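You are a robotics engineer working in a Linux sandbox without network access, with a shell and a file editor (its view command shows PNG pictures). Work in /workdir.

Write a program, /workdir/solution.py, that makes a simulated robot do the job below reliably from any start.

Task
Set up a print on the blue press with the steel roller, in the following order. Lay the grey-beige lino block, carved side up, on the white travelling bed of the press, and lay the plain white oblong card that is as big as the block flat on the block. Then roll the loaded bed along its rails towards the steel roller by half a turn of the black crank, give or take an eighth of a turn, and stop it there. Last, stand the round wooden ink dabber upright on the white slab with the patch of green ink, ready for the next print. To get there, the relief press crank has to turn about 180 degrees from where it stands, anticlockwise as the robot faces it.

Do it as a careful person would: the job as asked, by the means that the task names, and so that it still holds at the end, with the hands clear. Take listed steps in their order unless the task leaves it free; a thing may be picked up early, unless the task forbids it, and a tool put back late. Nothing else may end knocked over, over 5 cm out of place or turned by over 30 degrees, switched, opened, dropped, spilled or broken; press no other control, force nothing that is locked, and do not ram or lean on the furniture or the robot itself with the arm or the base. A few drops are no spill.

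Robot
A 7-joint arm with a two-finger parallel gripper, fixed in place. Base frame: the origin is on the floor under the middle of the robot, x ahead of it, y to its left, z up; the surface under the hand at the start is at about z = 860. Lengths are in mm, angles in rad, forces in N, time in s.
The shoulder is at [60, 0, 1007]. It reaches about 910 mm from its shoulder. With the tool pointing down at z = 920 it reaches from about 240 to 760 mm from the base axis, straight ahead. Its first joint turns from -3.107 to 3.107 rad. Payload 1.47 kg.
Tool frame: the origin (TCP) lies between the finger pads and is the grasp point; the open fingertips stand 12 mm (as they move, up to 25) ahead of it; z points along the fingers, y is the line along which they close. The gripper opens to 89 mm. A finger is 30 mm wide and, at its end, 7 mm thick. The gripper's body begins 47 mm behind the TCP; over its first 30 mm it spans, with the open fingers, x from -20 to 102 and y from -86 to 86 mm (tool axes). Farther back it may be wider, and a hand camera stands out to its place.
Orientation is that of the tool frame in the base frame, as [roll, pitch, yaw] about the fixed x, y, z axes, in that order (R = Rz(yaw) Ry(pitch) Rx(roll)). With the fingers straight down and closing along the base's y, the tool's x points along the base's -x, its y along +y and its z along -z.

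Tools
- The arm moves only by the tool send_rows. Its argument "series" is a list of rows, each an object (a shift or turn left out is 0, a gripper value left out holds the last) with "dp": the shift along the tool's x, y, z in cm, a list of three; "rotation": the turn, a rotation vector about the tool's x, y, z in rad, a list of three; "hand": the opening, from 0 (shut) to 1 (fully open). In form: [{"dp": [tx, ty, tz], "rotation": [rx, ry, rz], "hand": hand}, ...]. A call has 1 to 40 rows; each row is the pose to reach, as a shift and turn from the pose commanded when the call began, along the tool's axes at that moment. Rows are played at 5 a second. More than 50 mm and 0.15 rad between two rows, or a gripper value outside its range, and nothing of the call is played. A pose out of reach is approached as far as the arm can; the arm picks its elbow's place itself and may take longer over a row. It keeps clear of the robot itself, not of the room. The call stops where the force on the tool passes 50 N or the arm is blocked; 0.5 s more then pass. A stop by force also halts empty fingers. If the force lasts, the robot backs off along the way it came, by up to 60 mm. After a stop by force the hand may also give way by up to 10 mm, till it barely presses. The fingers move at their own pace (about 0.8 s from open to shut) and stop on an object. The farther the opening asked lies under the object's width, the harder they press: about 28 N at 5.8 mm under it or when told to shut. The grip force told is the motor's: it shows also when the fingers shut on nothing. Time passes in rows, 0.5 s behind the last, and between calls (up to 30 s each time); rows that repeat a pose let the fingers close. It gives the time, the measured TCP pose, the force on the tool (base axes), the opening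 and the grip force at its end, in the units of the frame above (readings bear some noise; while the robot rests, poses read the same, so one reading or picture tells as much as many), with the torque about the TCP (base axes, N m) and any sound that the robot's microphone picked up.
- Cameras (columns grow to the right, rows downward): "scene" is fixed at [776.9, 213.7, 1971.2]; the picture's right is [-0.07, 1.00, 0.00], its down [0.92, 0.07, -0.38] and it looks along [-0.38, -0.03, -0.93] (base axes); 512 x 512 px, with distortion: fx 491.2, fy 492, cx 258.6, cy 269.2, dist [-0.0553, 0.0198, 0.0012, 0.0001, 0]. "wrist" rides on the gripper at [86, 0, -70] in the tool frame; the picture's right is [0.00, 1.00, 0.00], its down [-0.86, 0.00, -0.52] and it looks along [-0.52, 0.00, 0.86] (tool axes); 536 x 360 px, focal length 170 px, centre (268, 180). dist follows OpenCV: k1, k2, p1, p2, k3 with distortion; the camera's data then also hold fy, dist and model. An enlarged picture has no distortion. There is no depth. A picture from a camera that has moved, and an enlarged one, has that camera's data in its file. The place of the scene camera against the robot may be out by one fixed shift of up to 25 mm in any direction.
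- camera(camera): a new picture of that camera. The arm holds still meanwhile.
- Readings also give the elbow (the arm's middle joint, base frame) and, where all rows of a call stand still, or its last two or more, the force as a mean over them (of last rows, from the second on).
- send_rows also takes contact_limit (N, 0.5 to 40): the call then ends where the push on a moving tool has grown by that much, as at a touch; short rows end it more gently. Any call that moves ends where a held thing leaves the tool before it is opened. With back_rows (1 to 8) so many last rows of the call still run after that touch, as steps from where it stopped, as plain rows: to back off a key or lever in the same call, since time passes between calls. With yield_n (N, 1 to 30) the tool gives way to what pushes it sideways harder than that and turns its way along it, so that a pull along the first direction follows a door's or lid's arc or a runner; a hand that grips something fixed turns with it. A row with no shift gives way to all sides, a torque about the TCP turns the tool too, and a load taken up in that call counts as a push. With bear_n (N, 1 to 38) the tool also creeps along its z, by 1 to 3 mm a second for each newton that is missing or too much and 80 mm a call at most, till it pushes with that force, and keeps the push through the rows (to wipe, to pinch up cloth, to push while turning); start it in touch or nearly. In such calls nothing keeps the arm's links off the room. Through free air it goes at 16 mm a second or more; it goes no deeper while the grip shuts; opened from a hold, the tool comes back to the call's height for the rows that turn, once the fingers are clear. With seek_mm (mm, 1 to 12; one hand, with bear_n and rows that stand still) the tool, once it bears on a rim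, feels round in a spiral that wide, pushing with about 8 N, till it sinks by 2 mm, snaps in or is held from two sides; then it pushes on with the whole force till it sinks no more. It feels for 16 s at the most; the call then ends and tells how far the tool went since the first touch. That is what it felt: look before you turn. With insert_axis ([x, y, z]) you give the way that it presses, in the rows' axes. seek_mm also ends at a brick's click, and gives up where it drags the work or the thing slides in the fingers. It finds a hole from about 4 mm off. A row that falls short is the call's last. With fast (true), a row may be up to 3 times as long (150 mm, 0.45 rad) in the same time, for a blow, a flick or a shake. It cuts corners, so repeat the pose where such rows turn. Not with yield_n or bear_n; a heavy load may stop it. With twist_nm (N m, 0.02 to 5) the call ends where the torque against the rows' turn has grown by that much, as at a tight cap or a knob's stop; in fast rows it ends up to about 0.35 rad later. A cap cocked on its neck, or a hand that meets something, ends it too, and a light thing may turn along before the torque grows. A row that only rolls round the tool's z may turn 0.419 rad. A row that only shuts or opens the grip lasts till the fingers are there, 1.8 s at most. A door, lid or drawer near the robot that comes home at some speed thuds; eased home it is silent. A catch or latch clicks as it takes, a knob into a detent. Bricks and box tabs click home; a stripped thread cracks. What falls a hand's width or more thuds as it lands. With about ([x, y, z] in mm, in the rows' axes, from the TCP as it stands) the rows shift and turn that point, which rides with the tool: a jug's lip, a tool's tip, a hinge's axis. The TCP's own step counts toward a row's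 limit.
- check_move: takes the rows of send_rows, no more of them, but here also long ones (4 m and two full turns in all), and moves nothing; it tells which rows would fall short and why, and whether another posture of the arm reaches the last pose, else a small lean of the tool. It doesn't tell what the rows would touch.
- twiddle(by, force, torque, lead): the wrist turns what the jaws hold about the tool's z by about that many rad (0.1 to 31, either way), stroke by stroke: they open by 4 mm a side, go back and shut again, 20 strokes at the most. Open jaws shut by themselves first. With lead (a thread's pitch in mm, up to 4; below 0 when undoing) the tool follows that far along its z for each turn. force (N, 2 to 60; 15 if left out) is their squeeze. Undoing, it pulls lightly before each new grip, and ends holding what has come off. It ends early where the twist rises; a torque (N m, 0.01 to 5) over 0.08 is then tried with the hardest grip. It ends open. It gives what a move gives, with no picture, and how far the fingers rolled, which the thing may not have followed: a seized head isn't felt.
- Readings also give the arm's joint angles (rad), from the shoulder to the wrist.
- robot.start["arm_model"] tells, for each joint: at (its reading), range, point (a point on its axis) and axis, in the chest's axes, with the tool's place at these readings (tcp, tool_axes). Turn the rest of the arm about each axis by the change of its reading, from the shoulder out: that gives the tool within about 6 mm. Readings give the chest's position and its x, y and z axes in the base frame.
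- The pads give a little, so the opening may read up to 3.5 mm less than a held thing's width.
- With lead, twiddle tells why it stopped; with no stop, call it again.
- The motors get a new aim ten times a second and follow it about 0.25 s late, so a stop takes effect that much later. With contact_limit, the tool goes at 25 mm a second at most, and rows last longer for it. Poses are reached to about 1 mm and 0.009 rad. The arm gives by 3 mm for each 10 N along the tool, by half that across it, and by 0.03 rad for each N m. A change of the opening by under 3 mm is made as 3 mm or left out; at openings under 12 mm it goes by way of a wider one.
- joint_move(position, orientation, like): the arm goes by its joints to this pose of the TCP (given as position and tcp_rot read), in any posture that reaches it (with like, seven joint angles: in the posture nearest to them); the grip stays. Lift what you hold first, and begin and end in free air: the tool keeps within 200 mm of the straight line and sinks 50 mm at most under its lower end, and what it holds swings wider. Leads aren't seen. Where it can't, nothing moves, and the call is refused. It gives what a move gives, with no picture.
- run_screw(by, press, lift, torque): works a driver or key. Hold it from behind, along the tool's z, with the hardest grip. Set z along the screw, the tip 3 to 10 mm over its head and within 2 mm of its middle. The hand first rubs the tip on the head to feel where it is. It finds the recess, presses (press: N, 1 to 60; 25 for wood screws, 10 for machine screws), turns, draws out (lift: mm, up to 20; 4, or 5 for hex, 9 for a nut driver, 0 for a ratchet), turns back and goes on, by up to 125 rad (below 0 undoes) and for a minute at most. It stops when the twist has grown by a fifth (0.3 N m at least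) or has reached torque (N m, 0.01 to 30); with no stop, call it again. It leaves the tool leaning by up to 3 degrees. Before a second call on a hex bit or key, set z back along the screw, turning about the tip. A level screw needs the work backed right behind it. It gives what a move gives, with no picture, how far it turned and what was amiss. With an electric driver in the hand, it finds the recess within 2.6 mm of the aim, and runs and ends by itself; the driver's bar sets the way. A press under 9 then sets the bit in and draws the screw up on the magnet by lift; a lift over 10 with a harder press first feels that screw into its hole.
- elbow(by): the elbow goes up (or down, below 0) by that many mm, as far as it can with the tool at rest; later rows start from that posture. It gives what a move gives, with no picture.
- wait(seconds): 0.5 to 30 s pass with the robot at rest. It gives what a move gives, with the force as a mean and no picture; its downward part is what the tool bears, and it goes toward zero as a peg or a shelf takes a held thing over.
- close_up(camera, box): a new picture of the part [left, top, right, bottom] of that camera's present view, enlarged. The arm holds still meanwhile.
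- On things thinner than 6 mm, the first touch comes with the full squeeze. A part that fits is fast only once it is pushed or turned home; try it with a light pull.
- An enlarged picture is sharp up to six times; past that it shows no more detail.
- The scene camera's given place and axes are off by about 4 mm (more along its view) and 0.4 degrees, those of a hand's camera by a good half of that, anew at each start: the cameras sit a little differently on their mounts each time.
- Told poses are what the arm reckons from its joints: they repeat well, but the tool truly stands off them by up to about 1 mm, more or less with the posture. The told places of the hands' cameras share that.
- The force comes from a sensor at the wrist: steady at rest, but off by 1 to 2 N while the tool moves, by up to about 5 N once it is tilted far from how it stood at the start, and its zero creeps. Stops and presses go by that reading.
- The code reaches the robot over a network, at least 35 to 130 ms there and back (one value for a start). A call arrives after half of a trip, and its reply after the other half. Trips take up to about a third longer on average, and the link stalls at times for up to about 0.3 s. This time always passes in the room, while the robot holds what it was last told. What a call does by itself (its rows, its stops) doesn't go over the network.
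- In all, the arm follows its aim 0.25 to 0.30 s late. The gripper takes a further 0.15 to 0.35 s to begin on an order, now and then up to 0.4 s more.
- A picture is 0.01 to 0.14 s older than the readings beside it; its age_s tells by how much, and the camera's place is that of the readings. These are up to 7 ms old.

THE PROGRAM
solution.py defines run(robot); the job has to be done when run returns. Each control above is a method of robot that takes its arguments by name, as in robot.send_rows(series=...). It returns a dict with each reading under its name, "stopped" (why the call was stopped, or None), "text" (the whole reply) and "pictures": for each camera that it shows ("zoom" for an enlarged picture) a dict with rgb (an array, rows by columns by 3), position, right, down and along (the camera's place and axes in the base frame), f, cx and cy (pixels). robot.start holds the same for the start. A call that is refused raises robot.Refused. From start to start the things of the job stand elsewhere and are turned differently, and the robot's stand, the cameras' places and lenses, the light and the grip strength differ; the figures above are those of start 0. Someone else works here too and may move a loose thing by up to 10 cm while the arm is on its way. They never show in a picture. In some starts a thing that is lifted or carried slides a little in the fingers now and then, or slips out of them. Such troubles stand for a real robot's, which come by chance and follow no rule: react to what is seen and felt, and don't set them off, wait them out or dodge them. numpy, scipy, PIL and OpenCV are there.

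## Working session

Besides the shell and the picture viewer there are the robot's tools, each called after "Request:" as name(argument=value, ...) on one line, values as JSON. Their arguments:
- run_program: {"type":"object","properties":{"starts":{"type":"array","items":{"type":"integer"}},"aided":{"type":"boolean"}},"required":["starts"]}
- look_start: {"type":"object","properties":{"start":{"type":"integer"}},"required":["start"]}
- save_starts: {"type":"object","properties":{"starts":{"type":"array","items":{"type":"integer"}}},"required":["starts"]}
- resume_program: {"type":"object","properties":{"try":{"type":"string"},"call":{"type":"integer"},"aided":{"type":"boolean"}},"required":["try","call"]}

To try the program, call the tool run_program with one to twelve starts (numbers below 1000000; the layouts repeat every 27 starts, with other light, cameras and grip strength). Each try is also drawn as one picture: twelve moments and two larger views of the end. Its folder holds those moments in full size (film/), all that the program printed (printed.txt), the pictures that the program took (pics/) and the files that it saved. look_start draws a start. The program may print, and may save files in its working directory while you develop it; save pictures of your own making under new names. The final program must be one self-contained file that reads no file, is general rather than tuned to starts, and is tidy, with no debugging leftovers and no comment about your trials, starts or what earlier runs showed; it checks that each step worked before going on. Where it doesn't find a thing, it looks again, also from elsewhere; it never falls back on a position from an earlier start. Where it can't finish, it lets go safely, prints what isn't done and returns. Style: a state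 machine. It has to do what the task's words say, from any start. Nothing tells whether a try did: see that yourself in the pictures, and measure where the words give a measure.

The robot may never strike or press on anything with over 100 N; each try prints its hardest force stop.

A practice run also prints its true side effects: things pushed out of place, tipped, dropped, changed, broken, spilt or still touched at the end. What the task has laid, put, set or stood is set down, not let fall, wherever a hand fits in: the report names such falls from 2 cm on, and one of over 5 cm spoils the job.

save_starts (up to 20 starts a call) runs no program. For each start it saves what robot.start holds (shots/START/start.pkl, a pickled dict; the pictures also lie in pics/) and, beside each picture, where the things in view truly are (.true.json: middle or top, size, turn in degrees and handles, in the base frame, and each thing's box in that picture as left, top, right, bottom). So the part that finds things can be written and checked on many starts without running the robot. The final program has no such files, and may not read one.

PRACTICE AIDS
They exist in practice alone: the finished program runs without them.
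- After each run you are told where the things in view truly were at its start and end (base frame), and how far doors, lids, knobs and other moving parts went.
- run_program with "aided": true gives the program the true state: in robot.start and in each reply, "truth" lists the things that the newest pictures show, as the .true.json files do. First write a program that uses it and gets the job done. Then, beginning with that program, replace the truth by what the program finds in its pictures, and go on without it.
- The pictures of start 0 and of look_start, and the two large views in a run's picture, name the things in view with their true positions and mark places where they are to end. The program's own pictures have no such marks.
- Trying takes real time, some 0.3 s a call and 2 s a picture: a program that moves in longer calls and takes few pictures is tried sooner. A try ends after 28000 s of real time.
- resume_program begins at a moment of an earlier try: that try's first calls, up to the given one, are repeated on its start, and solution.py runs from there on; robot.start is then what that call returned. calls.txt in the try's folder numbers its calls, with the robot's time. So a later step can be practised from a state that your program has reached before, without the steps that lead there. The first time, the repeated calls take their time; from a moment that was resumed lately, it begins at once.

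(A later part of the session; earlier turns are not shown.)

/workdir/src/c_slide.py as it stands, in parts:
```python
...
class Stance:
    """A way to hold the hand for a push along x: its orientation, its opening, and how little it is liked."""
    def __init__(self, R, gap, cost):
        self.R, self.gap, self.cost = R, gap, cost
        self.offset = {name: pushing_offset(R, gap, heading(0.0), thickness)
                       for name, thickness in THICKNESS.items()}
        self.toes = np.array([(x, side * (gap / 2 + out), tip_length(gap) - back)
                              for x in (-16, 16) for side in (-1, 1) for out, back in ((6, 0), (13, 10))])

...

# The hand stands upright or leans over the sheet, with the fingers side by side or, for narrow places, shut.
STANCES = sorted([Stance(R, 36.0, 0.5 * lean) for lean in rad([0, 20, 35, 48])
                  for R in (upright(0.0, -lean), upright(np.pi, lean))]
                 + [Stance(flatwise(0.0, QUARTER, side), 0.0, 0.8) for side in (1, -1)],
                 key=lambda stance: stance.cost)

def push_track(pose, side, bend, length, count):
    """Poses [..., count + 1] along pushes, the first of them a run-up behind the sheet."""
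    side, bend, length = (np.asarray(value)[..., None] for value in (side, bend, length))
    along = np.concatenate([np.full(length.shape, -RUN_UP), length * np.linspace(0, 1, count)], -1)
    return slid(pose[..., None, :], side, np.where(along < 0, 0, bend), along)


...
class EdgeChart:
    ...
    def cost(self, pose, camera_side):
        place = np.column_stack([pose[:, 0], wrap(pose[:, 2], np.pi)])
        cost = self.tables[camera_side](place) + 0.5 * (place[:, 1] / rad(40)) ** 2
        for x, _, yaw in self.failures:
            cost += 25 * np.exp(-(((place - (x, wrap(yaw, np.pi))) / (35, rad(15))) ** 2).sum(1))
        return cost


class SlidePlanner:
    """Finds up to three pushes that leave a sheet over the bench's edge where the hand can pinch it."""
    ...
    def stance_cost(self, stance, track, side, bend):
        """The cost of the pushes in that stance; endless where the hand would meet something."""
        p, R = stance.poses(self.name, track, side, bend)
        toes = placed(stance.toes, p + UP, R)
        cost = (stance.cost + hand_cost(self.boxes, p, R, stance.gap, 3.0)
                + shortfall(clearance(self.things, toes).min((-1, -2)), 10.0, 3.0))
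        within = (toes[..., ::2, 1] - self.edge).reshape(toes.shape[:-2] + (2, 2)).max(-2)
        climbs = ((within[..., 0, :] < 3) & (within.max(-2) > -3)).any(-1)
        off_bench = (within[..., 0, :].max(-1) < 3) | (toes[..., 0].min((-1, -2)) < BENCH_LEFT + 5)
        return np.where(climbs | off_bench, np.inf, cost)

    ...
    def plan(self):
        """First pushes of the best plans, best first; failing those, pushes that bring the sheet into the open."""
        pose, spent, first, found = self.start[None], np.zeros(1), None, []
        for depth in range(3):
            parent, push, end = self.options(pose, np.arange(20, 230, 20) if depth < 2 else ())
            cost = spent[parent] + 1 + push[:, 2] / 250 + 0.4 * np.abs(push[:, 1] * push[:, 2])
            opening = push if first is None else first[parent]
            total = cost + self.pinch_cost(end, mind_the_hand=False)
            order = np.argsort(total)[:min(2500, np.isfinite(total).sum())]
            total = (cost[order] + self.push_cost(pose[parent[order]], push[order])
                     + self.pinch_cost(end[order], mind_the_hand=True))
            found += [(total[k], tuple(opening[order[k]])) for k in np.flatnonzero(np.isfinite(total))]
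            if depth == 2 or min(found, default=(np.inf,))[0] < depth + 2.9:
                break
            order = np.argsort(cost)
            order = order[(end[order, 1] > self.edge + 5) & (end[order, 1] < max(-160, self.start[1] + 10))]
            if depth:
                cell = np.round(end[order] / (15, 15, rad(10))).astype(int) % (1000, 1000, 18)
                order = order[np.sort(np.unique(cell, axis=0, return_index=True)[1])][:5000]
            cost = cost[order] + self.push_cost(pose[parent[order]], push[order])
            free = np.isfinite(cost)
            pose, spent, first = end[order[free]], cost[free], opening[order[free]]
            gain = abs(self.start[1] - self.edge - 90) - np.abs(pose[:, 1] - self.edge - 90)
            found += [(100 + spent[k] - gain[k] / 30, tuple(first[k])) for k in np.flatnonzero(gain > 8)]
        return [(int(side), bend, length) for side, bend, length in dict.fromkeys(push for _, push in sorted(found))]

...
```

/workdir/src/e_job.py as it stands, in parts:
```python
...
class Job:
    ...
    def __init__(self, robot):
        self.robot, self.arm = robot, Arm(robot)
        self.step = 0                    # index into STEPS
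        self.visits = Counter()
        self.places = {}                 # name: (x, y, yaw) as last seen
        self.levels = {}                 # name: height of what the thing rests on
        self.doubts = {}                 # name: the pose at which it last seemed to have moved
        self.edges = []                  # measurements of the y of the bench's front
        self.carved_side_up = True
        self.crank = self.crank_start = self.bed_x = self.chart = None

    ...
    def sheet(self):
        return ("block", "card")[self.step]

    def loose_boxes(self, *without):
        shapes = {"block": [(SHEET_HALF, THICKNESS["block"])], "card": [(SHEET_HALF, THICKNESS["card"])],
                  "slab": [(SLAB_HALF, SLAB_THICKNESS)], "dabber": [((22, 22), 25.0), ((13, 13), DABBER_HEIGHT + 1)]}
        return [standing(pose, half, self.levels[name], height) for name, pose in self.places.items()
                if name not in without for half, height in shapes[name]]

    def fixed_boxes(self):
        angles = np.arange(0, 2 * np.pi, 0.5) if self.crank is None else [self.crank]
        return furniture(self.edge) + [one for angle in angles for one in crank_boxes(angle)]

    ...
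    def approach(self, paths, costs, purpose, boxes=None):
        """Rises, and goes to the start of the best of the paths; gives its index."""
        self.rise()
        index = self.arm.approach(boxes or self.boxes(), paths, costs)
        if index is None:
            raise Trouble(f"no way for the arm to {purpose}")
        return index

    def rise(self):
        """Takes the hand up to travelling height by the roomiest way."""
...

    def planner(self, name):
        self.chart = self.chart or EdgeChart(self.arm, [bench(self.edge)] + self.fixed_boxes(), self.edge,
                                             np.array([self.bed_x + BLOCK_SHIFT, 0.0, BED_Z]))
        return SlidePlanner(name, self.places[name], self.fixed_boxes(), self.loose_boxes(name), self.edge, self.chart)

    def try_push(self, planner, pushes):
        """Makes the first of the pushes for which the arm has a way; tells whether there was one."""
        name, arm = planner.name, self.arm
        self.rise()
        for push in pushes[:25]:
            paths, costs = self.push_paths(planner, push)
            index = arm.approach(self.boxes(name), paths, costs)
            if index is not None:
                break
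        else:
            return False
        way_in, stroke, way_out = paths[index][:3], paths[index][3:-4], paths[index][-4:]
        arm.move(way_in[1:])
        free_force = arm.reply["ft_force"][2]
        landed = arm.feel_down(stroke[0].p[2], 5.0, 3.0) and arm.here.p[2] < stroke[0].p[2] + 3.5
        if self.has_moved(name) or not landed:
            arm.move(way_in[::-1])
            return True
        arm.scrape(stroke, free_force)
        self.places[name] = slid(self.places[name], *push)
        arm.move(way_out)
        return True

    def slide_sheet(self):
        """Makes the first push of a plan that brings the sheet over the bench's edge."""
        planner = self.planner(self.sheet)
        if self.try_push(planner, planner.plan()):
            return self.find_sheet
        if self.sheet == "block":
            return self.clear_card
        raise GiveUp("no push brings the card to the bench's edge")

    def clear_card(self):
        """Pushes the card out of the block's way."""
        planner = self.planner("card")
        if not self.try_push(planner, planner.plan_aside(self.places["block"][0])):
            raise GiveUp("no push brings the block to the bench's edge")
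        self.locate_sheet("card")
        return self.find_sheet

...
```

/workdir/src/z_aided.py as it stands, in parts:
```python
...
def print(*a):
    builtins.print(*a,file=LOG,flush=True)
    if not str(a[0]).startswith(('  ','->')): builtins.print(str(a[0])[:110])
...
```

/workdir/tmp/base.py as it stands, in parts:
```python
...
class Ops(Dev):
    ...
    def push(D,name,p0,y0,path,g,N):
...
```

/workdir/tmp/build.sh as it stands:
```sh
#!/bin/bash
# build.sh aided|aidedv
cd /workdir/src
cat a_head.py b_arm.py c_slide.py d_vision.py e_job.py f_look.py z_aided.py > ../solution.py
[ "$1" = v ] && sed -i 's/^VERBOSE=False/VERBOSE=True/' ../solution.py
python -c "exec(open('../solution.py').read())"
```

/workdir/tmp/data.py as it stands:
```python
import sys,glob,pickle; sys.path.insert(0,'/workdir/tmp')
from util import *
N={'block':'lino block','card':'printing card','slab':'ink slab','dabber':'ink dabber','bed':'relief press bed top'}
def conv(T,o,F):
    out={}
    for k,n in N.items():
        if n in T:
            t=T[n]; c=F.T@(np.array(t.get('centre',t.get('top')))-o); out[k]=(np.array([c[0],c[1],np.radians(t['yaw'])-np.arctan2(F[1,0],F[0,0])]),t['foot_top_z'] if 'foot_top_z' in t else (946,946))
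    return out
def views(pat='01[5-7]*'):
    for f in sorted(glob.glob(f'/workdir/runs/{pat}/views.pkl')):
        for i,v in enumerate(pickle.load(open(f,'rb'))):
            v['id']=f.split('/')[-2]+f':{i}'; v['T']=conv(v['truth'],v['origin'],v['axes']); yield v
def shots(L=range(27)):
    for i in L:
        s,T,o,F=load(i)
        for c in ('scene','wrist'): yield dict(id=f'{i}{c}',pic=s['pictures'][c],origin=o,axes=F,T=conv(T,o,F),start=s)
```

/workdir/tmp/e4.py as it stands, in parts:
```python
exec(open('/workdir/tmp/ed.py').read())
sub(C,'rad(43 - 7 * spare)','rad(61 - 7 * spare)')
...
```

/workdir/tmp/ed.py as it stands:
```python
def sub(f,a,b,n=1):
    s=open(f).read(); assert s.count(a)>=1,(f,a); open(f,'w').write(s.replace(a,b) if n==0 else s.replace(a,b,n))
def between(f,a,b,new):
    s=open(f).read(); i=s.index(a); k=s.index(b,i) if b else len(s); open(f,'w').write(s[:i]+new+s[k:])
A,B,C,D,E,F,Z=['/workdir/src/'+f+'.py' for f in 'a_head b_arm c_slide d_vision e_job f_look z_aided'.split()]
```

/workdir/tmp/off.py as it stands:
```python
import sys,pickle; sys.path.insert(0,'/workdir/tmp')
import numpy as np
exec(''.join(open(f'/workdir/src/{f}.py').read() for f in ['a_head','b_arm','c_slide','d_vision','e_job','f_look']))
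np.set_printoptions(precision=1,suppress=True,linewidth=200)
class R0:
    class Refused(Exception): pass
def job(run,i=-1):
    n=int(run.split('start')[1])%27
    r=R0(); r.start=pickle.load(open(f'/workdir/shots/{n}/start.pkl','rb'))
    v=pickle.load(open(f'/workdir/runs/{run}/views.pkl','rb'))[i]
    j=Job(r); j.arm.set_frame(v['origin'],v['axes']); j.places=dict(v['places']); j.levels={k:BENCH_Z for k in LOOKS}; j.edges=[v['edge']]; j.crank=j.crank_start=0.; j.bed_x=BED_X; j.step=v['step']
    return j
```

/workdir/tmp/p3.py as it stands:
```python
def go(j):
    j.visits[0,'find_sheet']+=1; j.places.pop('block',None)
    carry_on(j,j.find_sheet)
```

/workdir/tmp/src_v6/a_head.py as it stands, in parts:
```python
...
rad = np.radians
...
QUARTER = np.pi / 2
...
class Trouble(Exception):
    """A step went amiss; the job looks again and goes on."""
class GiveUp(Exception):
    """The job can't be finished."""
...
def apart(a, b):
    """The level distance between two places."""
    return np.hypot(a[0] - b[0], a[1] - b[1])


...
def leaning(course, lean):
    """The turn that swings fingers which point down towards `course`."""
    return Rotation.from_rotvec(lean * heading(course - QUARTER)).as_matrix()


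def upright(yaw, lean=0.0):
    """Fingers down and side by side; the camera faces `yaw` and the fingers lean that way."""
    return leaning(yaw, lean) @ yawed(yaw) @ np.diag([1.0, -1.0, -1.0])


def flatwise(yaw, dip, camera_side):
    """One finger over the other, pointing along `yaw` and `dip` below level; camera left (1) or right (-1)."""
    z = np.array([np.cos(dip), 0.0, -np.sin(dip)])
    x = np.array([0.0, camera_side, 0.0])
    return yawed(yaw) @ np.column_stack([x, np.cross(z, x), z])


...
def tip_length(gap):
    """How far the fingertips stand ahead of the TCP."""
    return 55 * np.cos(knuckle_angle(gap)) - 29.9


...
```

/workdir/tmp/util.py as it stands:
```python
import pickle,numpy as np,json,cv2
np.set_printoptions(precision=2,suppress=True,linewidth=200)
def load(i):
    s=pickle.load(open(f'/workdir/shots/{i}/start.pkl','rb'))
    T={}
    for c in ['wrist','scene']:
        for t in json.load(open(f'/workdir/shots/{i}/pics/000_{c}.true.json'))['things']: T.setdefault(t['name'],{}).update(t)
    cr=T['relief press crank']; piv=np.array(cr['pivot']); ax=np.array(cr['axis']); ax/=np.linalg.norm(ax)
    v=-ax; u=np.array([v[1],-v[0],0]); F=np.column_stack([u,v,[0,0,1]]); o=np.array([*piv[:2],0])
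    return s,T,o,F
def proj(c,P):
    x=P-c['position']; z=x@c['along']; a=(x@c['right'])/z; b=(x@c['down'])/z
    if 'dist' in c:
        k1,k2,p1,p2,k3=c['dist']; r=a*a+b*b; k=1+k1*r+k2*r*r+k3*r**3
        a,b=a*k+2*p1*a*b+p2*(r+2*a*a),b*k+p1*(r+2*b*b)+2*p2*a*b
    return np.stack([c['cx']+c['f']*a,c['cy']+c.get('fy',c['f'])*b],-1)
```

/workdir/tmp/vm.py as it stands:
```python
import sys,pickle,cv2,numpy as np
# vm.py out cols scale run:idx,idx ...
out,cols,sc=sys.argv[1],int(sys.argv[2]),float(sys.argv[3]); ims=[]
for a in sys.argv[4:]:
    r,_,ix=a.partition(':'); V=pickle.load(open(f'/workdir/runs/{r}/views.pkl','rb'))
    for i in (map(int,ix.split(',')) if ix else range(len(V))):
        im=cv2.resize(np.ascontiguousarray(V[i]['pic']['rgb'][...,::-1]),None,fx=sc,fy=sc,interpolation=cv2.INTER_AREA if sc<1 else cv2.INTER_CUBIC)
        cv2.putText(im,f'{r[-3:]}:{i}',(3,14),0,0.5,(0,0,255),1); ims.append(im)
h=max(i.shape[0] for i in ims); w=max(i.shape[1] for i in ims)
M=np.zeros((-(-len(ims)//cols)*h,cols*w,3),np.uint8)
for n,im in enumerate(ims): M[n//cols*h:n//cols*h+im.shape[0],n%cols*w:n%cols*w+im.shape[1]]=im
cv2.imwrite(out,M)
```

```bash
cd /workdir; cat > tmp/t6.py <<'E'
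import glob,re,numpy as np
n=0
for d in sorted(glob.glob('/workdir/runs/0*')):
    if int(d.split('/')[-1][:3]) not in (20,21,22,23,30,31,35,47): continue
    try: L=open(d+'/log.txt').read().split('\n')
    except: continue
    n+=1; last={}; touched=set()
    for l in L:
        if l.startswith('   feel') or l.startswith('   grip'): touched.add(cur)
        if l.startswith('  edge') or l.startswith('  bench True') or l.startswith('  MOVED'):
            for m in list(re.finditer(r'(block|card|slab|dabber) \[([^\]]*)\]',l))[:4 if l.startswith('  edge') else 1]:
                p=np.array([float(x) for x in m[2].split()]); cur=m[1]
                if l.startswith('  MOVED'): touched.discard(cur); continue
                if cur in last and cur not in touched and np.hypot(*(p-last[cur])[:2])>12: print(d[-13:],cur,last[cur],'->',p,round(np.hypot(*(p-last[cur])[:2])))
                last[cur]=p; touched.discard(cur)
print(n)
E
python tmp/t6.py; python - <<'E'
import sys; sys.path.insert(0,'/workdir/tmp')
from data import *
for i in range(27):
    s,T,o,F=load(i); t=conv(T,o,F); print(i,np.r_[t['block'][0][:2],np.degrees(t['block'][0][2])%180].round() if 'block' in t else None,end=' | ')
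E
```

```text
020_start1112 slab [ 347.9 -243.1  -61. ] -> [ 380.1 -243.6  -67.1] 32
023_start1128 dabber [-332.  -104.8    0. ] -> [-308.   -92.9    0. ] 27
s/030_start46 block [  25.1 -248.3   24.1] -> [  31.7 -190.2   20.4] 58
s/030_start53 card [-130.2 -288.9    0.8] -> [-142.4 -282.6   -3.7] 14
s/030_start53 dabber [433.  -92.8   0. ] -> [-312.  -175.2    0. ] 750
031_start2030 card [-130.8 -287.8    0.9] -> [-209.5 -304.2   36.2] 80
035_start3025 block [  11.4 -261.7   -0.5] -> [  33.  -195.2    4.3] 70
047_start3039 card [-129.5 -289.6    0.9] -> [-224.6 -320.4   -0.7] 100
047_start3042 card [-130.2 -289.7    0.5] -> [-198.3 -279.5    0.8] 69
72
0 [  31. -222.   78.] | 1 [  13. -261.    0.] | 2 [  64. -292.   84.] | 3 [  34. -224.   58.] | 4 [  -4. -260.   87.] | 5 [ 143. -206.   45.] | 6 [   2. -322.   70.] | 7 [  10. -344.  176.] | 8 [  63. -271.   29.] | 9 [ 132. -279.   50.] | 10 [   3. -253.   86.] | 11 [  16. -244.   25.] | 12 [  40. -296.   36.] | 13 [  16. -202.  118.] | 14 [  19. -251.   61.] | 15 [  34. -236.  175.] | 16 [  62. -248.   12.] | 17 [  81. -282.   83.] | 18 [   4. -317.    4.] | 19 [  26. -248.   24.] | 20 [  45. -304.   81.] | 21 [  -5. -268.   94.] | 22 [  10. -290.   90.] | 23 [  39. -291.    0.] | 24 [   6. -240.   55.] | 25 [  32. -206.  165.] | 26 [ 103. -206.  177.] | 
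```

```bash
cd /workdir/tmp; cat > t7.py <<'E'
STANCES+=[Stance(leaning(c,rad(float(os.environ['L']))) @ flatwise(0.0, QUARTER, side), 0.0, 2.0) for side in (1, -1) for c in (QUARTER,-QUARTER)]
E
L=22 python cov.py block t7.py | head -4;  L=32 python cov.py block t7.py | head -4;  L=32 python cov.py card t7.py | head -4
```

```text
       -280   -245   -210   -175   -140   -105    -70    -35      0     35     70    105    140
-165 X    X|3     |3     |3     |3     |3     |4     |6     |4     |4     |4     |4     |4     
-180 2  X 4|3  3  |3  3  |3  3  |2  3  |2  2  |2  2  |3  3  |2  3  |2  3  |2  3  |1  3  |      
-195 233233|334222|333 3 |33    |3     |2     |2 3  2|222 22|222332|222332|222231|122211| 22  2
       -280   -245   -210   -175   -140   -105    -70    -35      0     35     70    105    140
-165 X    X|3     |3     |3     |2     |2     |2     |3     |3     |3     |3     |2     |2     
-180 2  X 4|3  3  |3  3  |3  3  |2  3  |2  2  |2  2  |2  2  |2  3  |2  3  |2  3  |1  2  |      
-195 233233|334222|333 3 |33    |3     |2     |2 3  2|221 22|221232|222332|222231|122211| 22  2
       -280   -245   -210   -175   -140   -105    -70    -35      0     35     70    105    140
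-165 X    X|2     |2     |2     |2     |2     |2     |2     |2     |2     |2     |2     |2     
-180 2  2 4|2  2  |2  2  |2  2  |1  2  |1  2  |2  2  |2  2  |2  2  |2  2  |2  2  |1  2  |      
-195 212222|211222|211222|211221|111221|111221|111221|111222|221222|122212|122211|122211| 22  2
```

```bash
cd /workdir/tmp; cat > t3.py <<'E'
exec(open('/workdir/tmp/ed.py').read())
between(C,'# The hand stands upright or leans over','def push_track','''# With the fingers side by side, the hand stands upright or leans over the sheet. For narrow places the fingers
# are shut, and to get under the crank the hand leans aside.
STANCES = sorted([Stance(R, 36.0, 0.5 * lean) for lean in rad([0, 20, 35, 48])
                  for R in (upright(0.0, -lean), upright(np.pi, lean))]
                 + [Stance(leaning(QUARTER, aside) @ flatwise(0.0, QUARTER, side), 0.0, 0.8 + 3 * abs(aside))
                    for aside in rad([0, -32, 32]) for side in (1, -1)], key=lambda stance: stance.cost)


''')
sub(E,'''    def planner(self, name):
''','''    def planner(self, name, *without):
''')
sub(E,'''        return SlidePlanner(name, self.places[name], self.fixed_boxes(), self.loose_boxes(name), self.edge, self.chart)''','''        return SlidePlanner(name, self.places[name], self.fixed_boxes(), self.loose_boxes(name, *without),
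                            self.edge, self.chart)''')
sub(E,'''        if self.sheet == "block":
            return self.clear_card
        raise GiveUp("no push brings the card to the bench's edge")''','''        if self.sheet == "block" and self.planner("block", "card").plan():
            return self.clear_card
        raise Trouble(f"no push brings the {self.sheet} to the bench's edge")''')
sub(E,'''raise GiveUp("no push brings the block to the bench's edge")''','''raise Trouble("the card is in the block's way")''')
E
python t3.py; cd ..; python tmp/mkres.py 031_start2026 tmp/p3.py 12
```

```text
(no output)
```

Request:
resume_program(try="031_start2026", call=65, aided=true)

```text
start 2026: the program ran to its end; ended at 645 s after 299 calls; force stops 0; side effects: none; picture: runs/053_start2026/film.png
truly, at the start (base frame, mm): lino block middle [624.0, 25.0, 863.0], turned 135.0 degrees; relief press bed top top [684.0, 334.0, 946.0], turned -45.0 degrees; printing card middle [502.0, 106.0, 860.0], turned -44.0 degrees; relief press crank middle [793.0, 213.0, 984.0], turned to 0.0 degrees (shut 0.0, open 667.0); ink dabber middle [414.0, 303.0, 907.0], turned 174.0 degrees; ink slab middle [795.0, -68.0, 864.0], turned 9.0 degrees
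truly, at the end (base frame, mm): lino block middle [743.0, 275.0, 949.0], turned -44.0 degrees; relief press bed top top [746.0, 273.0, 946.0], turned -45.0 degrees; printing card middle [743.0, 274.0, 953.0], turned -44.0 degrees; relief press crank middle [793.0, 213.0, 976.0], turned to 179.0 degrees (shut 0.0, open 667.0); ink dabber middle [792.0, -136.0, 915.0], turned 161.0 degrees; ink slab middle [792.0, -137.0, 864.0], turned 11.0 degrees
truly, parts that move: relief press crank turns from 0 (shut) to 667 (open) degrees: 0 at the start, 0 to 179 on the way, 179 at the end; relief press bed slides from 0 (shut) to 326 (open) mm: 0 at the start, 0 to 87.5 on the way, 87.5 at the end; tenth drying rack leaf turns from 0 (shut) to 40 (open) degrees: -0 at the start, -0 to -0 on the way, -0 at the end; ninth drying rack leaf turns from 0 (shut) to 40 (open) degrees: -0 at the start, -0 to -0 on the way, -0 at the end; eighth drying rack leaf turns from 0 (shut) to 40 (open) degrees: -0 at the start, -0 to -0 on the way, -0 at the end; seventh drying rack leaf turns from 0 (shut) to 40 (open) degrees: -0 at the start, -0 to -0 on the way, -0 at the end; sixth drying rack leaf turns from 0 (shut) to 40 (open) degrees: -0 at the start, -0 to -0 on the way, -0 at the end; lino drawer slides from 0 (shut) to 416 (open) mm: 0 at the start, 0 to 0 on the way, 0 at the end
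Done: the block and the card lie on the bed, the crank is turned and the dabber stands on the ink.
```

```bash
cd /workdir; cat runs/053_start2026/log.txt | cut -c1-150 | head -90
```

```text
  bench True block [-168.8 -151.6   -1.8] z860 err [-1.2  2.2  0.3] z860 t170 edge -378.1 up False
-> slide_sheet (step 0, t=116)
   approach None/84 q [ 0.1  0.1  0.2  1.5  0.2  1.5 -1. ]
   approach None/84 q [ 0.1  0.1  0.2  1.5  0.2  1.5 -1. ]
   approach None/84 q [ 0.1  0.1  0.2  1.5  0.2  1.5 -1. ]
   approach None/84 q [ 0.1  0.1  0.2  1.5  0.2  1.5 -1. ]
   approach None/84 q [ 0.1  0.1  0.2  1.5  0.2  1.5 -1. ]
   approach 54/84 q [ 1.1  0.3 -0.6  1.8  0.2  1.1  2.8]
   feel True -0.2
  MOVED block [-168.8 -151.6   -1.8] z860 err [-1.2  2.2  0.3] z860 t170
  bench True block [-168.9 -151.8   -1.5] z860 err [-1.3  2.   0.5] z860 t170 edge -377.6 up False
-> slide_sheet (step 0, t=145)
   approach 79/84 q [ 1.2 -0.  -0.6  2.4  0.3  0.3  2.6]
   feel True 1.1
  bench True block [  20.5 -236.4  -45. ] z860 err [0.1 1.  0.1] z860 t180 edge -377.8 up False
-> slide_sheet (step 0, t=182)
   approach 20/84 q [-0.1  0.2 -0.   2.1  0.4  1.  -1.9]
   feel True -0.4
  bench True block [  53.2 -257.5  -29.5] z860 err [0.3 1.1 0.5] z860 t180 edge -378.0 up False
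-> slide_sheet (step 0, t=207)
   approach 20/84 q [-0.1  0.2 -0.   2.1  0.3  0.5 -0.6]
   feel True -0.5
  bench True block [  32.  -361.5    1.9] z860 err [ 0.3  0.3 -0. ] z860 t180 edge -378.0 up False
-> lay_sheet (step 0, t=232)
   approach None/32 q [-0.1  0.1 -0.   1.5  0.2  1.4 -1. ]
-> slide_sheet (step 0, t=235)
   approach 18/84 q [-0.1  0.1  0.   2.   0.4  0.8 -1.2]
   feel True -0.5
  bench True block [  32.1 -361.2    2.2] z860 err [0.5 0.7 0.3] z860 t180 edge -378.0 up False
-> lay_sheet (step 0, t=256)
   approach None/32 q [-0.1  0.1 -0.   1.5  0.2  1.4 -1. ]
-> slide_sheet (step 0, t=258)
   approach 18/84 q [-0.1  0.2 -0.   2.   0.4  0.8 -1.2]
   feel True -0.4
  bench True block [  32.  -361.1    2.1] z860 err [0.3 0.7 0.2] z860 t180 edge -378.0 up False
-> lay_sheet (step 0, t=279)
   approach None/32 q [ 0.4 -0.1 -0.6  1.7  0.4  1.3  0.5]
-> slide_sheet (step 0, t=284)
   approach 0/84 q [ 0.   0.3 -0.   1.7  0.   1.1  2.3]
   feel True 0.1
  bench True block [  31.8 -361.6    1.9] z860 err [0.2 0.3 0. ] z860 t180 edge -378.0 up False
-> lay_sheet (step 0, t=310)
   approach None/32 q [-0.2  0.1 -0.   1.5  0.2  1.4 -1. ]
-> slide_sheet (step 0, t=313)
   approach 18/84 q [-0.1  0.2  0.   2.   0.4  0.8 -1.2]
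   feel True -0.4
  bench True block [  31.9 -361.6    1.6] z860 err [ 0.3  0.3 -0.3] z860 t180 edge -378.0 up False
-> lay_sheet (step 0, t=333)
   approach None/32 q [-0.1  0.1 -0.   1.5  0.2  1.4 -1. ]
-> slide_sheet (step 0, t=336)
   approach 18/84 q [-0.1  0.1  0.   2.   0.4  0.8 -1.2]
   feel True -0.4
  bench True block [  31.7 -361.4    1.8] z860 err [ 0.1  0.5 -0.1] z860 t180 edge -378.0 up False
-> lay_sheet (step 0, t=357)
   approach None/32 q [-0.1  0.1 -0.   1.5  0.2  1.4 -1. ]
-> slide_sheet (step 0, t=360)
   approach 18/84 q [-0.1  0.2  0.   2.   0.4  0.8 -1.2]
   feel True -0.4
  bench True block [  31.6 -362.     1.7] z860 err [ 0.  -0.1 -0.2] z860 t180 edge -378.0 up False
-> lay_sheet (step 0, t=381)
   approach None/32 q [-0.1  0.1 -0.   1.5  0.2  1.4 -1. ]
-> slide_sheet (step 0, t=384)
   approach 0/84 q [-0.1 -0.1  0.   2.2  0.   1.   0.7]
   feel True -0.2
  bench True block [ 108.5 -345.6   17. ] z860 err [0.5 0.7 0. ] z860 t180 edge -378.2 up False
-> slide_sheet (step 0, t=409)
   approach 18/84 q [-0.2  0.3  0.1  1.7  0.4  1.  -1.5]
   feel True -0.5
  bench True block [ 115.8 -363.    22.4] z860 err [-0.6  0.3 -0.6] z860 t180 edge -378.2 up False
-> lay_sheet (step 0, t=433)
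   approach 23/32 q [-0.5  0.4 -0.1  1.7  0.9  1.4 -0.6]
   grip 0 5.6 26.8
   feel True 1.0
   swing True q [-0.2  0.   0.5  1.5  0.1  1.4 -0.4] dq [-0.5  0.   0.5 -0.  -0.   0.   0. ]
  bed True block [-166.1    0.     1. ] z946 err [0.6 0.4 0.1] z946 t0 | 
-> check_sheet (step 0, t=481)
  bench True card [-130.5 -289.7    0.5] z860 err [-0.3  0.6 -0.4] z860 t0 edge -378.3 up True
-> slide_sheet (step 1, t=487)
   approach 18/84 q [ 0.3 -0.1 -0.   2.3  0.3  0.7 -0.7]
   feel True -0.3
  bench True card [-107.2 -359.1   22.3] z860 err [-0.9  0.5  0.3] z860 t0 edge -378.3 up True
-> lay_sheet (step 1, t=513)
   approach 12/16 q [-0.1 -0.4 -0.4  2.6  0.8  1.1 -0.5]
   grip 0 0.8 23.8
   feel True -0.4
  bed True card [-165.4   -0.3    0.6] z952 err [-0.1  0.1 -0.4] z952 t0 | block [-166.1    0.     0.6] z946 err [ 0.6  0.4 -0.4] z946 t0
-> check_sheet (step 1, t=553)
-> find_crank (step 2, t=553)
  crank -0 bed -162.6 frame err [ 0.1 -0.5] -0.1 true crank 0.0
-> turn_crank (step 2, t=558)
```

```bash
cd /workdir/tmp; cat > t3.py <<'E'
exec(open('/workdir/tmp/ed.py').read())
sub(C,'''            order = np.argsort(cost)
            order = order[(end[order, 1] > self.edge + 5) & (end[order, 1] < max(-160, self.start[1] + 10))]
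''','''            leads_on = (push[:, 2] > 12) & (end[:, 1] > self.edge + 5) & (end[:, 1] < max(-160, self.start[1] + 10))
            order = np.flatnonzero(leads_on)[np.argsort(cost[leads_on])]
''')
E
python t3.py; cd ..; python tmp/mkres.py 031_start2034 tmp/p3.py 13
```

```text
(no output)
```

Request:
resume_program(try="031_start2034", call=76, aided=true)

```text
start 2034: the program ran to its end; ended at 471 s after 249 calls; force stops 0; side effects: none; picture: runs/054_start2034/film.png
truly, at the start (base frame, mm): lino block middle [624.0, 0.0, 863.0], turned 5.0 degrees; relief press bed top top [613.0, 405.0, 946.0], turned -45.0 degrees; printing card middle [431.0, 177.0, 860.0], turned -44.0 degrees; relief press crank middle [722.0, 284.0, 984.0], turned to 0.0 degrees (shut 0.0, open 667.0); ink dabber middle [380.0, 344.0, 907.0], turned -47.0 degrees; ink slab middle [724.0, -143.0, 864.0], turned -157.0 degrees
truly, at the end (base frame, mm): lino block middle [480.0, 278.0, 863.0], turned -46.0 degrees; relief press bed top top [613.0, 405.0, 946.0], turned -45.0 degrees; printing card middle [427.0, 172.0, 860.0], turned -44.0 degrees; relief press crank middle [722.0, 284.0, 984.0], turned to 0.0 degrees (shut 0.0, open 667.0); ink dabber middle [380.0, 344.0, 907.0], turned -47.0 degrees; ink slab middle [724.0, -143.0, 864.0], turned -157.0 degrees; relief press bed middle [613.0, 405.0, 940.0], slid to 0.0 (shut 0.0, open 326.0)
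truly, parts that move: relief press crank turns from 0 (shut) to 667 (open) degrees: 0 at the start, 0 to 0 on the way, 0 at the end; relief press bed slides from 0 (shut) to 326 (open) mm: 0 at the start, 0 to 0 on the way, 0 at the end; lino drawer slides from 0 (shut) to 416 (open) mm: 0 at the start, 0 to 0 on the way, 0 at the end; tenth drying rack leaf turns from 0 (shut) to 40 (open) degrees: -0 at the start, -0 to -0 on the way, -0 at the end; ninth drying rack leaf turns from 0 (shut) to 40 (open) degrees: -0 at the start, -0 to -0 on the way, -0 at the end; eighth drying rack leaf turns from 0 (shut) to 40 (open) degrees: -0 at the start, -0 to -0 on the way, -0 at the end; flower press platen slides from 0 (shut) to 33 (open) mm: 0 at the start, 0 to 0 on the way, 0 at the end; card drawer slides from 0 (shut) to 416 (open) mm: 0 at the start, 0 to 0 on the way, 0 at the end
Not finished (too many tries): the block is not laid on the bed; the card is not laid on the block; the crank
```

```bash
cd /workdir; grep -vE "feel|approach [0-9]" runs/054_start2034/log.txt | cut -c1-130 | head -50;  python tmp/mkres.py 031_start2051 tmp/p3.py 16
```

```text
  bench True block [-168.2 -201.6   -1.6] z860 err [-0.3  0.  -0.4] z860 t1 edge -378.1 up True | card [-131.1 -289.2    0.6] z860
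-> part_sheets (step 0, t=130)
  bench True block [-167.5 -183.1   -1.3] z860 err [ 0.4  0.1 -0.1] z860 t0 edge -377.5 up True | card [-131.  -295.9    0.8] z860
-> slide_sheet (step 0, t=158)
   approach None/84 q [ 0.5 -0.4  0.   2.   0.1  1.3 -0.3]
   approach None/84 q [ 0.5 -0.4  0.   2.   0.1  1.3 -0.3]
  bench True block [-167.5 -183.2   -1.3] z860 err [ 0.3  0.  -0.1] z860 t0 edge -377.7 up True | card [-130.9 -296.2    0.7] z860
-> slide_sheet (step 0, t=180)
   approach None/84 q [ 0.5 -0.3  0.   1.9  0.1  1.3 -0.3]
   approach None/84 q [ 0.5 -0.3  0.   1.9  0.1  1.3 -0.3]
  bench True block [-167.5 -183.1   -1.3] z860 err [ 0.4  0.1 -0.2] z860 t0 edge -377.8 up True | card [-130.9 -296.     0.7] z860
-> slide_sheet (step 0, t=199)
   approach None/84 q [ 0.5 -0.3  0.   1.9  0.1  1.3 -0.3]
   approach None/84 q [ 0.5 -0.3  0.   1.9  0.1  1.3 -0.3]
  bench True block [-167.5 -182.8   -1.1] z860 err [0.4 0.4 0. ] z860 t0 edge -377.7 up True | card [-130.9 -295.8    0.6] z860 er
-> slide_sheet (step 0, t=218)
   approach None/84 q [ 0.5 -0.3  0.   1.9  0.1  1.3 -0.3]
   approach None/84 q [ 0.5 -0.3  0.   1.9  0.1  1.3 -0.3]
  bench True block [-167.6 -183.2   -1.2] z860 err [ 0.2  0.  -0.1] z860 t0 edge -377.6 up True | card [-131.  -296.1    0.7] z860
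-> slide_sheet (step 0, t=237)
   approach None/84 q [ 0.5 -0.3  0.   1.9  0.1  1.3 -0.3]
   approach None/84 q [ 0.5 -0.3  0.   1.9  0.1  1.3 -0.3]
  bench True block [-167.5 -183.1   -1.2] z860 err [ 0.3  0.1 -0.1] z860 t0 edge -377.6 up True | card [-130.9 -296.     0.8] z860
-> slide_sheet (step 0, t=256)
   approach None/84 q [ 0.5 -0.3  0.   1.9  0.1  1.3 -0.3]
   approach None/84 q [ 0.5 -0.3  0.   1.9  0.1  1.3 -0.3]
  bench True block [-167.6 -183.2   -1.2] z860 err [ 0.3  0.1 -0.1] z860 t0 edge -377.5 up True | card [-131.  -296.2    0.8] z860
-> slide_sheet (step 0, t=276)
   approach None/84 q [ 0.5 -0.3  0.   1.9  0.1  1.3 -0.3]
   approach None/84 q [ 0.5 -0.3  0.   1.9  0.1  1.3 -0.3]
  bench True block [-167.6 -182.9   -1.2] z860 err [ 0.3  0.3 -0.1] z860 t0 edge -377.6 up True | card [-130.9 -295.8    0.8] z860
-> slide_sheet (step 0, t=294)
   approach None/84 q [ 0.5 -0.3  0.   1.9  0.1  1.3 -0.3]
   approach None/84 q [ 0.5 -0.3  0.   1.9  0.1  1.3 -0.3]
  bench True block [-167.4 -183.    -1.1] z860 err [ 0.5  0.2 -0. ] z860 t0 edge -377.5 up True | card [-130.9 -296.     0.8] z860
-> slide_sheet (step 0, t=314)
   approach None/84 q [ 0.5 -0.3  0.   1.9  0.1  1.3 -0.3]
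   approach None/84 q [ 0.5 -0.3  0.   1.9  0.1  1.3 -0.3]
  bench True block [-167.3 -183.1   -1.2] z860 err [ 0.6  0.2 -0.1] z860 t0 edge -377.6 up True | card [-130.8 -296.     0.7] z860
-> slide_sheet (step 0, t=333)
   approach None/84 q [ 0.5 -0.3 -0.   1.9  0.1  1.3 -0.3]
   approach None/84 q [ 0.5 -0.3 -0.   1.9  0.1  1.3 -0.3]
  bench True block [-167.3 -182.8   -1.2] z860 err [ 0.5  0.4 -0.1] z860 t0 edge -377.5 up True | card [-130.8 -295.7    0.8] z860
-> slide_sheet (step 0, t=352)
   approach None/84 q [ 0.5 -0.3  0.   1.9  0.1  1.3 -0.3]
   approach None/84 q [ 0.5 -0.3  0.   1.9  0.1  1.3 -0.3]
  bench True block [-167.4 -183.1   -1.1] z860 err [ 0.5  0.1 -0. ] z860 t0 edge -377.5 up True | card [-130.9 -296.     0.9] z860
-> slide_sheet (step 0, t=371)
   approach None/84 q [ 0.5 -0.3  0.   1.9  0.1  1.3 -0.3]
   approach None/84 q [ 0.5 -0.3  0.   1.9  0.1  1.3 -0.3]
```

Request:
resume_program(try="031_start2051", call=99, aided=true)

```text
start 2051: the program ran to its end; ended at 476 s after 177 calls; force stops 0; side effects: none; picture: runs/055_start2051/film.png
truly, at the start (base frame, mm): lino block middle [464.0, -13.0, 863.0], turned -93.0 degrees; relief press bed top top [670.0, 253.0, 946.0], turned -90.0 degrees; printing card middle [380.0, 220.0, 860.0], turned -89.0 degrees; relief press crank middle [662.0, 90.0, 984.0], turned to 0.0 degrees (shut 0.0, open 667.0); ink dabber middle [494.0, 403.0, 907.0], turned -121.0 degrees; ink slab middle [374.0, -215.0, 864.0], turned -135.0 degrees; flower press screw middle [530.0, -440.0, 1033.0], turned to 0.0 degrees (shut 0.0, open 1440.0); cosmos blossom middle [370.0, -380.0, 862.0], turned 0.0 degrees
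truly, at the end (base frame, mm): lino block middle [672.0, 169.0, 949.0], turned -90.0 degrees; relief press bed top top [670.0, 164.0, 946.0], turned -90.0 degrees; printing card middle [672.0, 167.0, 953.0], turned -90.0 degrees; relief press crank middle [662.0, 90.0, 976.0], turned to 182.9 degrees (shut 0.0, open 667.0); ink dabber middle [374.0, -216.0, 915.0], turned -175.0 degrees; ink slab middle [374.0, -215.0, 864.0], turned -135.0 degrees; cosmos blossom middle [370.0, -380.0, 862.0], turned 0.0 degrees; flower press screw middle [530.0, -440.0, 1033.0], turned to 0.0 degrees (shut 0.0, open 1440.0); cosmos blossom middle [370.0, -450.0, 862.0], turned 0.0 degrees; flower press platen middle [530.0, -440.0, 926.0], slid to 0.0 (shut 0.0, open 33.0)
truly, parts that move: relief press crank turns from 0 (shut) to 667 (open) degrees: 0 at the start, 0 to 182.9 on the way, 182.9 at the end; flower press screw turns from 0 (shut) to 1440 (open) degrees: 0 at the start, 0 to 0 on the way, 0 at the end; relief press bed slides from 0 (shut) to 326 (open) mm: 0 at the start, 0 to 89.4 on the way, 89.4 at the end; tenth drying rack leaf turns from 0 (shut) to 40 (open) degrees: -0 at the start, -0 to -0 on the way, -0 at the end; ninth drying rack leaf turns from 0 (shut) to 40 (open) degrees: -0 at the start, -0 to -0 on the way, -0 at the end; eighth drying rack leaf turns from 0 (shut) to 40 (open) degrees: -0 at the start, -0 to -0 on the way, -0 at the end; seventh drying rack leaf turns from 0 (shut) to 40 (open) degrees: -0 at the start, -0 to -0 on the way, -0 at the end; sixth drying rack leaf turns from 0 (shut) to 40 (open) degrees: -0 at the start, -0 to -0 on the way, -0 at the end
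Done: the block and the card lie on the bed, the crank is turned and the dabber stands on the ink.
```

```bash
cd /workdir; grep -vE "feel|approach [0-9]" runs/055_start2051/log.txt | cut -c1-150 | head -50
```

```text
  bench True block [-161.1 -281.6   -0.2] z860 err [ 1.1  0.4 -0.3] z861 t0 edge -378.8 up True | card [-134.8 -290.6   -1.5] z860 err [ 0.5 -2.7 -0.6
-> part_sheets (step 0, t=170)
  bench True block [-228.8 -279.4   -1. ] z860 err [ 1.5  0.6 -0. ] z860 t1 edge -378.8 up True | card [-139.9 -287.1   -1.6] z860 err [ 0.4 -0.2 -0.6
-> part_sheets (step 0, t=196)
  bench True block [-290.3 -276.7   -1.4] z860 err [-0.   0.5 -0.5] z860 t0 edge -378.8 up True
-> slide_sheet (step 0, t=220)
  bench True block [-293.  -296.5  -12.9] z860 err [ 0.2  0.6 -0.9] z860 t0 edge -378.8 up True | card [-144.9 -286.    -1.3] z860 err [ 0.3 -0.  -0.3
-> slide_sheet (step 0, t=246)
  bench True block [-294.1 -362.9    6.3] z860 err [0.  0.2 0.2] z860 t0 edge -378.8 up True
-> lay_sheet (step 0, t=271)
   grip 0 5.8 27.2
  bed True block [-167.9    2.2   -0.6] z946 err [ 0.8  0.2 -0.7] z946 t0 | 
-> check_sheet (step 0, t=313)
  bench True card [-145.  -285.3   -1.2] z860 err [ 0.3  0.6 -0.3] z860 t0 edge -378.9 up True
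-> slide_sheet (step 1, t=319)
  bench True card [-147.9 -360.8   -1.8] z860 err [ 0.2  0.1 -0.9] z860 t0 edge -378.9 up True
-> lay_sheet (step 1, t=345)
   grip 0 0.7 22.9
  bed True card [-166.8    2.7   -0.5] z952 err [ 0.9  0.7 -0.6] z952 t0 | block [-167.9    3.7    0.5] z946 err [0.8 1.7 0.4] z946 t0
-> check_sheet (step 1, t=384)
-> find_crank (step 2, t=384)
  crank 0 bed -163.0 frame err [-0.6  0.2] 0.1 true crank 0.0
-> turn_crank (step 2, t=390)
   grip 20 23.0 16.7
   grip 44 43.9 0.1
-> find_crank (step 2, t=413)
  crank 182 bed -74.0 frame err [-0.6  0.2] 0.1 true crank 182.9
-> find_dabber (step 3, t=422)
  bench True slab [ 305.6 -295.5  -45.4] z860 err [ 0.8 -0.1 -0.5] z860 t0 edge -379.0 up True
  bench True dabber [-313. -176.    0.] z860 err [0.4 0.1 0. ] z860 t0 edge -379.1 up True
  dabber [-313. -176.    0.] z860 err [0.4 0.1 0. ] z860 t0
-> move_dabber (step 3, t=434)
   grip 0 26.6 25.5
   grip 60 60.1 0.0
-> find_dabber (step 3, t=462)
  bench True slab [ 305.5 -295.1  -45.3] z860 err [ 0.7  0.2 -0.4] z860 t0 edge -379.0 up True
  dabber [ 306.5 -294.1    0. ] z868 err [0.7 1.2 0. ] z868 t0
-> finish (step 4, t=473)
Done: the block and the card lie on the bed, the crank is turned and the dabber stands on the ink.
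```

```bash
cd /workdir; sed -n 1,26p runs/054_start2034/log.txt | cut -c1-170; python tmp/vm.py tmp/a.png 2 1 054_start2034:2,3,4,5
```

```text
  bench True block [-168.2 -201.6   -1.6] z860 err [-0.3  0.  -0.4] z860 t1 edge -378.1 up True | card [-131.1 -289.2    0.6] z860 err [ 0.3  0.2 -0.3] z860 t0
-> part_sheets (step 0, t=130)
   approach 189/216 q [ 0.5 -0.2  0.1  2.5  0.1  0.7  1.3]
   feel True 0.0
  bench True block [-167.5 -183.1   -1.3] z860 err [ 0.4  0.1 -0.1] z860 t0 edge -377.5 up True | card [-131.  -295.9    0.8] z860 err [-0.4 -0.2 -0.1] z860 t0
-> slide_sheet (step 0, t=158)
   approach None/84 q [ 0.5 -0.4  0.   2.   0.1  1.3 -0.3]
   approach None/84 q [ 0.5 -0.4  0.   2.   0.1  1.3 -0.3]
   approach 30/84 q [ 0.6 -0.   0.   2.4  0.4  0.2 -0.5]
   feel True 7.5
  bench True block [-167.5 -183.2   -1.3] z860 err [ 0.3  0.  -0.1] z860 t0 edge -377.7 up True | card [-130.9 -296.2    0.7] z860 err [-0.2 -0.5 -0.2] z860 t0
-> slide_sheet (step 0, t=180)
   approach None/84 q [ 0.5 -0.3  0.   1.9  0.1  1.3 -0.3]
   approach None/84 q [ 0.5 -0.3  0.   1.9  0.1  1.3 -0.3]
   approach 30/84 q [ 0.6 -0.   0.   2.4  0.4  0.2 -0.5]
   feel True 7.7
  bench True block [-167.5 -183.1   -1.3] z860 err [ 0.4  0.1 -0.2] z860 t0 edge -377.8 up True | card [-130.9 -296.     0.7] z860 err [-0.3 -0.3 -0.2] z860 t0
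-> slide_sheet (step 0, t=199)
   approach None/84 q [ 0.5 -0.3  0.   1.9  0.1  1.3 -0.3]
   approach None/84 q [ 0.5 -0.3  0.   1.9  0.1  1.3 -0.3]
   approach 30/84 q [ 0.6 -0.   0.1  2.4  0.4  0.2 -0.5]
   feel True 7.5
  bench True block [-167.5 -182.8   -1.1] z860 err [0.4 0.4 0. ] z860 t0 edge -377.7 up True | card [-130.9 -295.8    0.6] z860 err [-0.3 -0.1 -0.3] z860 t0
-> slide_sheet (step 0, t=218)
   approach None/84 q [ 0.5 -0.3  0.   1.9  0.1  1.3 -0.3]
   approach None/84 q [ 0.5 -0.3  0.   1.9  0.1  1.3 -0.3]
```

View /workdir/tmp/a.png

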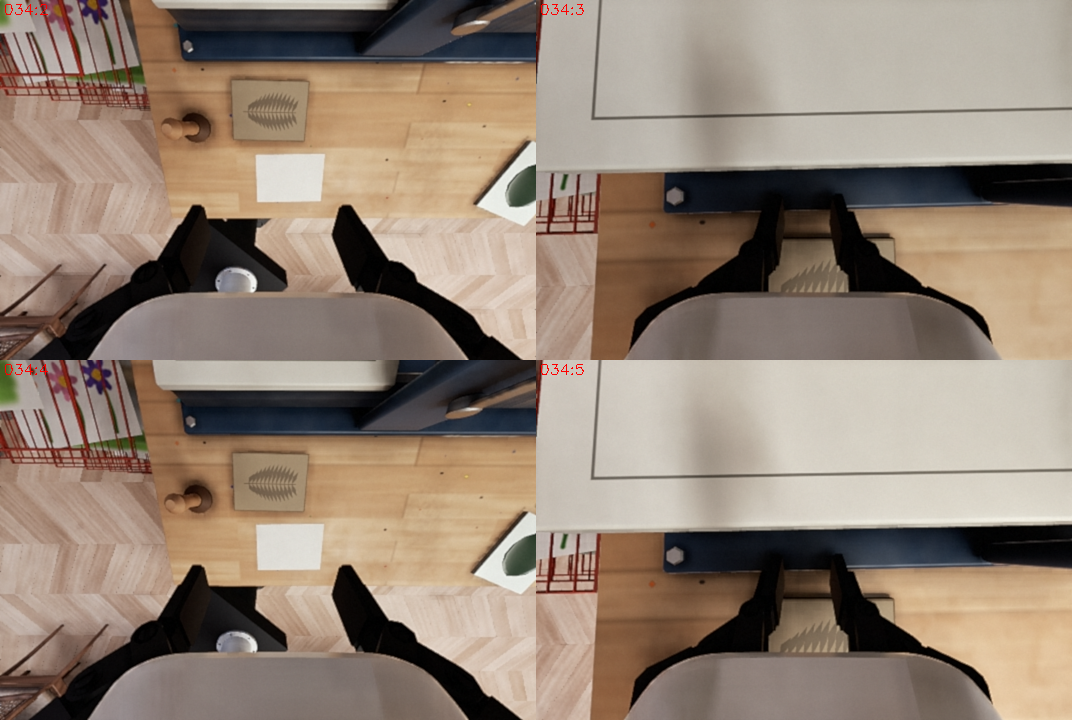

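```bash
cd /workdir/tmp; cat > t3.py <<'E'
exec(open('/workdir/tmp/ed.py').read())
sub(C,'''        self.toes = np.array([(x, side * (gap / 2 + out), tip_length(gap) - back)
                              for x in (-16, 16) for side in (-1, 1) for out, back in ((6, 0), (13, 10))])''','''        self.toes = np.array([(x, side * (gap / 2 + out), tip_length(gap) - back)
                              for x in range(-16, 17, 8) for side in (-1, 1) for out, back in ((6, 0), (13, 10))])''')
sub(C,'.reshape(toes.shape[:-2] + (2, 2))','.reshape(toes.shape[:-2] + (5, 2))')
sub(C,'self.things, toes).min((-1, -2)), 10.0, 3.0))','self.things, toes).min((-1, -2)), 10.0, 1.0))')
sub(E,'''        self.rise()
        for push in pushes[:25]:
''','''        in_vain = Counter(side for place, side in self.pushes if apart(place, planner.start) < 5)
        self.rise()
        for push in sorted(pushes, key=lambda push: in_vain[push[0]] // 2)[:25]:
''')
sub(E,'''        way_in, stroke, way_out = paths[index][:3]''','''        self.pushes.append((planner.start, push[0]))
        way_in, stroke, way_out = paths[index][:3]''')
sub(E,'''        self.edges = []  ''','''        self.pushes = []                 # from where, and on which side, a sheet has been pushed
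        self.edges = []  ''')
E
python t3.py; python cov.py block | head -6; python cov.py card | head -6; cd ..; python tmp/mkres.py 031_start2034 tmp/p3.py 13
```

```text
       -280   -245   -210   -175   -140   -105    -70    -35      0     35     70    105    140
-165 X    X|3     |3     |3     |2     |2     |2     |3     |3     |3     |3     |3     |2     
-180 X  X x|3  3  |3  3  |3  3  |2  3  |2  2  |2  2  |2  2  |3  3  |4  3  |3  3  |3  3  |      
-195 234233|334322|33X 3 |33    |3     |3     |3 3  2|211 32|222232|222332|222332|123212| 23  2
-210 235433| 33222| 3    |      |      |      |      | 21 22|111322|111221|112221|1222 1|  2   
-230 223422| 322 2|      |      |      |      |      |    1 |111222|111221|112111|1 2111|      
       -280   -245   -210   -175   -140   -105    -70    -35      0     35     70    105    140
-165 X    X|2     |2     |3     |2     |2     |2     |2     |2     |2     |2     |2     |2     
-180 3  2 x|2  2  |2  2  |2  2  |2  3  |2  2  |2  2  |2  2  |2  2  |2  2  |2  2  |3  2  |      
-195 212323|211222|211222|211222|111222|111222|111322|111322|221222|122212|122211|122311| 22  2
-210 112222|111222|111222|111222|111222|111221|111221|111221|111221|111221|122211|1222 1|  2   
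-230 112122|111122|111122|111122|111112|111111|111111|111111|111111|111111|111111|1 1111|      
```

Request:
resume_program(try="031_start2034", call=76, aided=true)

```text
start 2034: the program ran to its end; ended at 491 s after 201 calls; force stops 0; side effects: none; picture: runs/056_start2034/film.png
truly, at the start (base frame, mm): lino block middle [624.0, 0.0, 863.0], turned 5.0 degrees; relief press bed top top [613.0, 405.0, 946.0], turned -45.0 degrees; printing card middle [431.0, 177.0, 860.0], turned -44.0 degrees; relief press crank middle [722.0, 284.0, 984.0], turned to 0.0 degrees (shut 0.0, open 667.0); ink dabber middle [380.0, 344.0, 907.0], turned -47.0 degrees; ink slab middle [724.0, -143.0, 864.0], turned -157.0 degrees
truly, at the end (base frame, mm): relief press bed top top [675.0, 343.0, 946.0], turned -45.0 degrees; printing card middle [671.0, 346.0, 953.0], turned -46.0 degrees; relief press crank middle [722.0, 284.0, 976.0], turned to 180.3 degrees (shut 0.0, open 667.0); ink dabber middle [725.0, -144.0, 915.0], turned -56.0 degrees; ink slab middle [724.0, -143.0, 864.0], turned -157.0 degrees; cosmos blossom middle [849.0, -255.0, 862.0], turned 45.0 degrees
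truly, parts that move: relief press crank turns from 0 (shut) to 667 (open) degrees: 0 at the start, 0 to 180.3 on the way, 180.3 at the end; relief press bed slides from 0 (shut) to 326 (open) mm: 0 at the start, 0 to 88.1 on the way, 88.1 at the end; eighth drying rack leaf turns from 0 (shut) to 40 (open) degrees: -0 at the start, -0 to -0 on the way, -0 at the end; ninth drying rack leaf turns from 0 (shut) to 40 (open) degrees: -0 at the start, -0 to -0 on the way, -0 at the end; seventh drying rack leaf turns from 0 (shut) to 40 (open) degrees: -0 at the start, -0 to -0 on the way, -0 at the end; tenth drying rack leaf turns from 0 (shut) to 40 (open) degrees: -0 at the start, -0 to -0 on the way, -0 at the end; sixth drying rack leaf turns from 0 (shut) to 40 (open) degrees: -0 at the start, -0 to -0 on the way, -0 at the end; lino drawer slides from 0 (shut) to 416 (open) mm: 0 at the start, 0 to 0 on the way, 0 at the end
Done: the block and the card lie on the bed, the crank is turned and the dabber stands on the ink.
```

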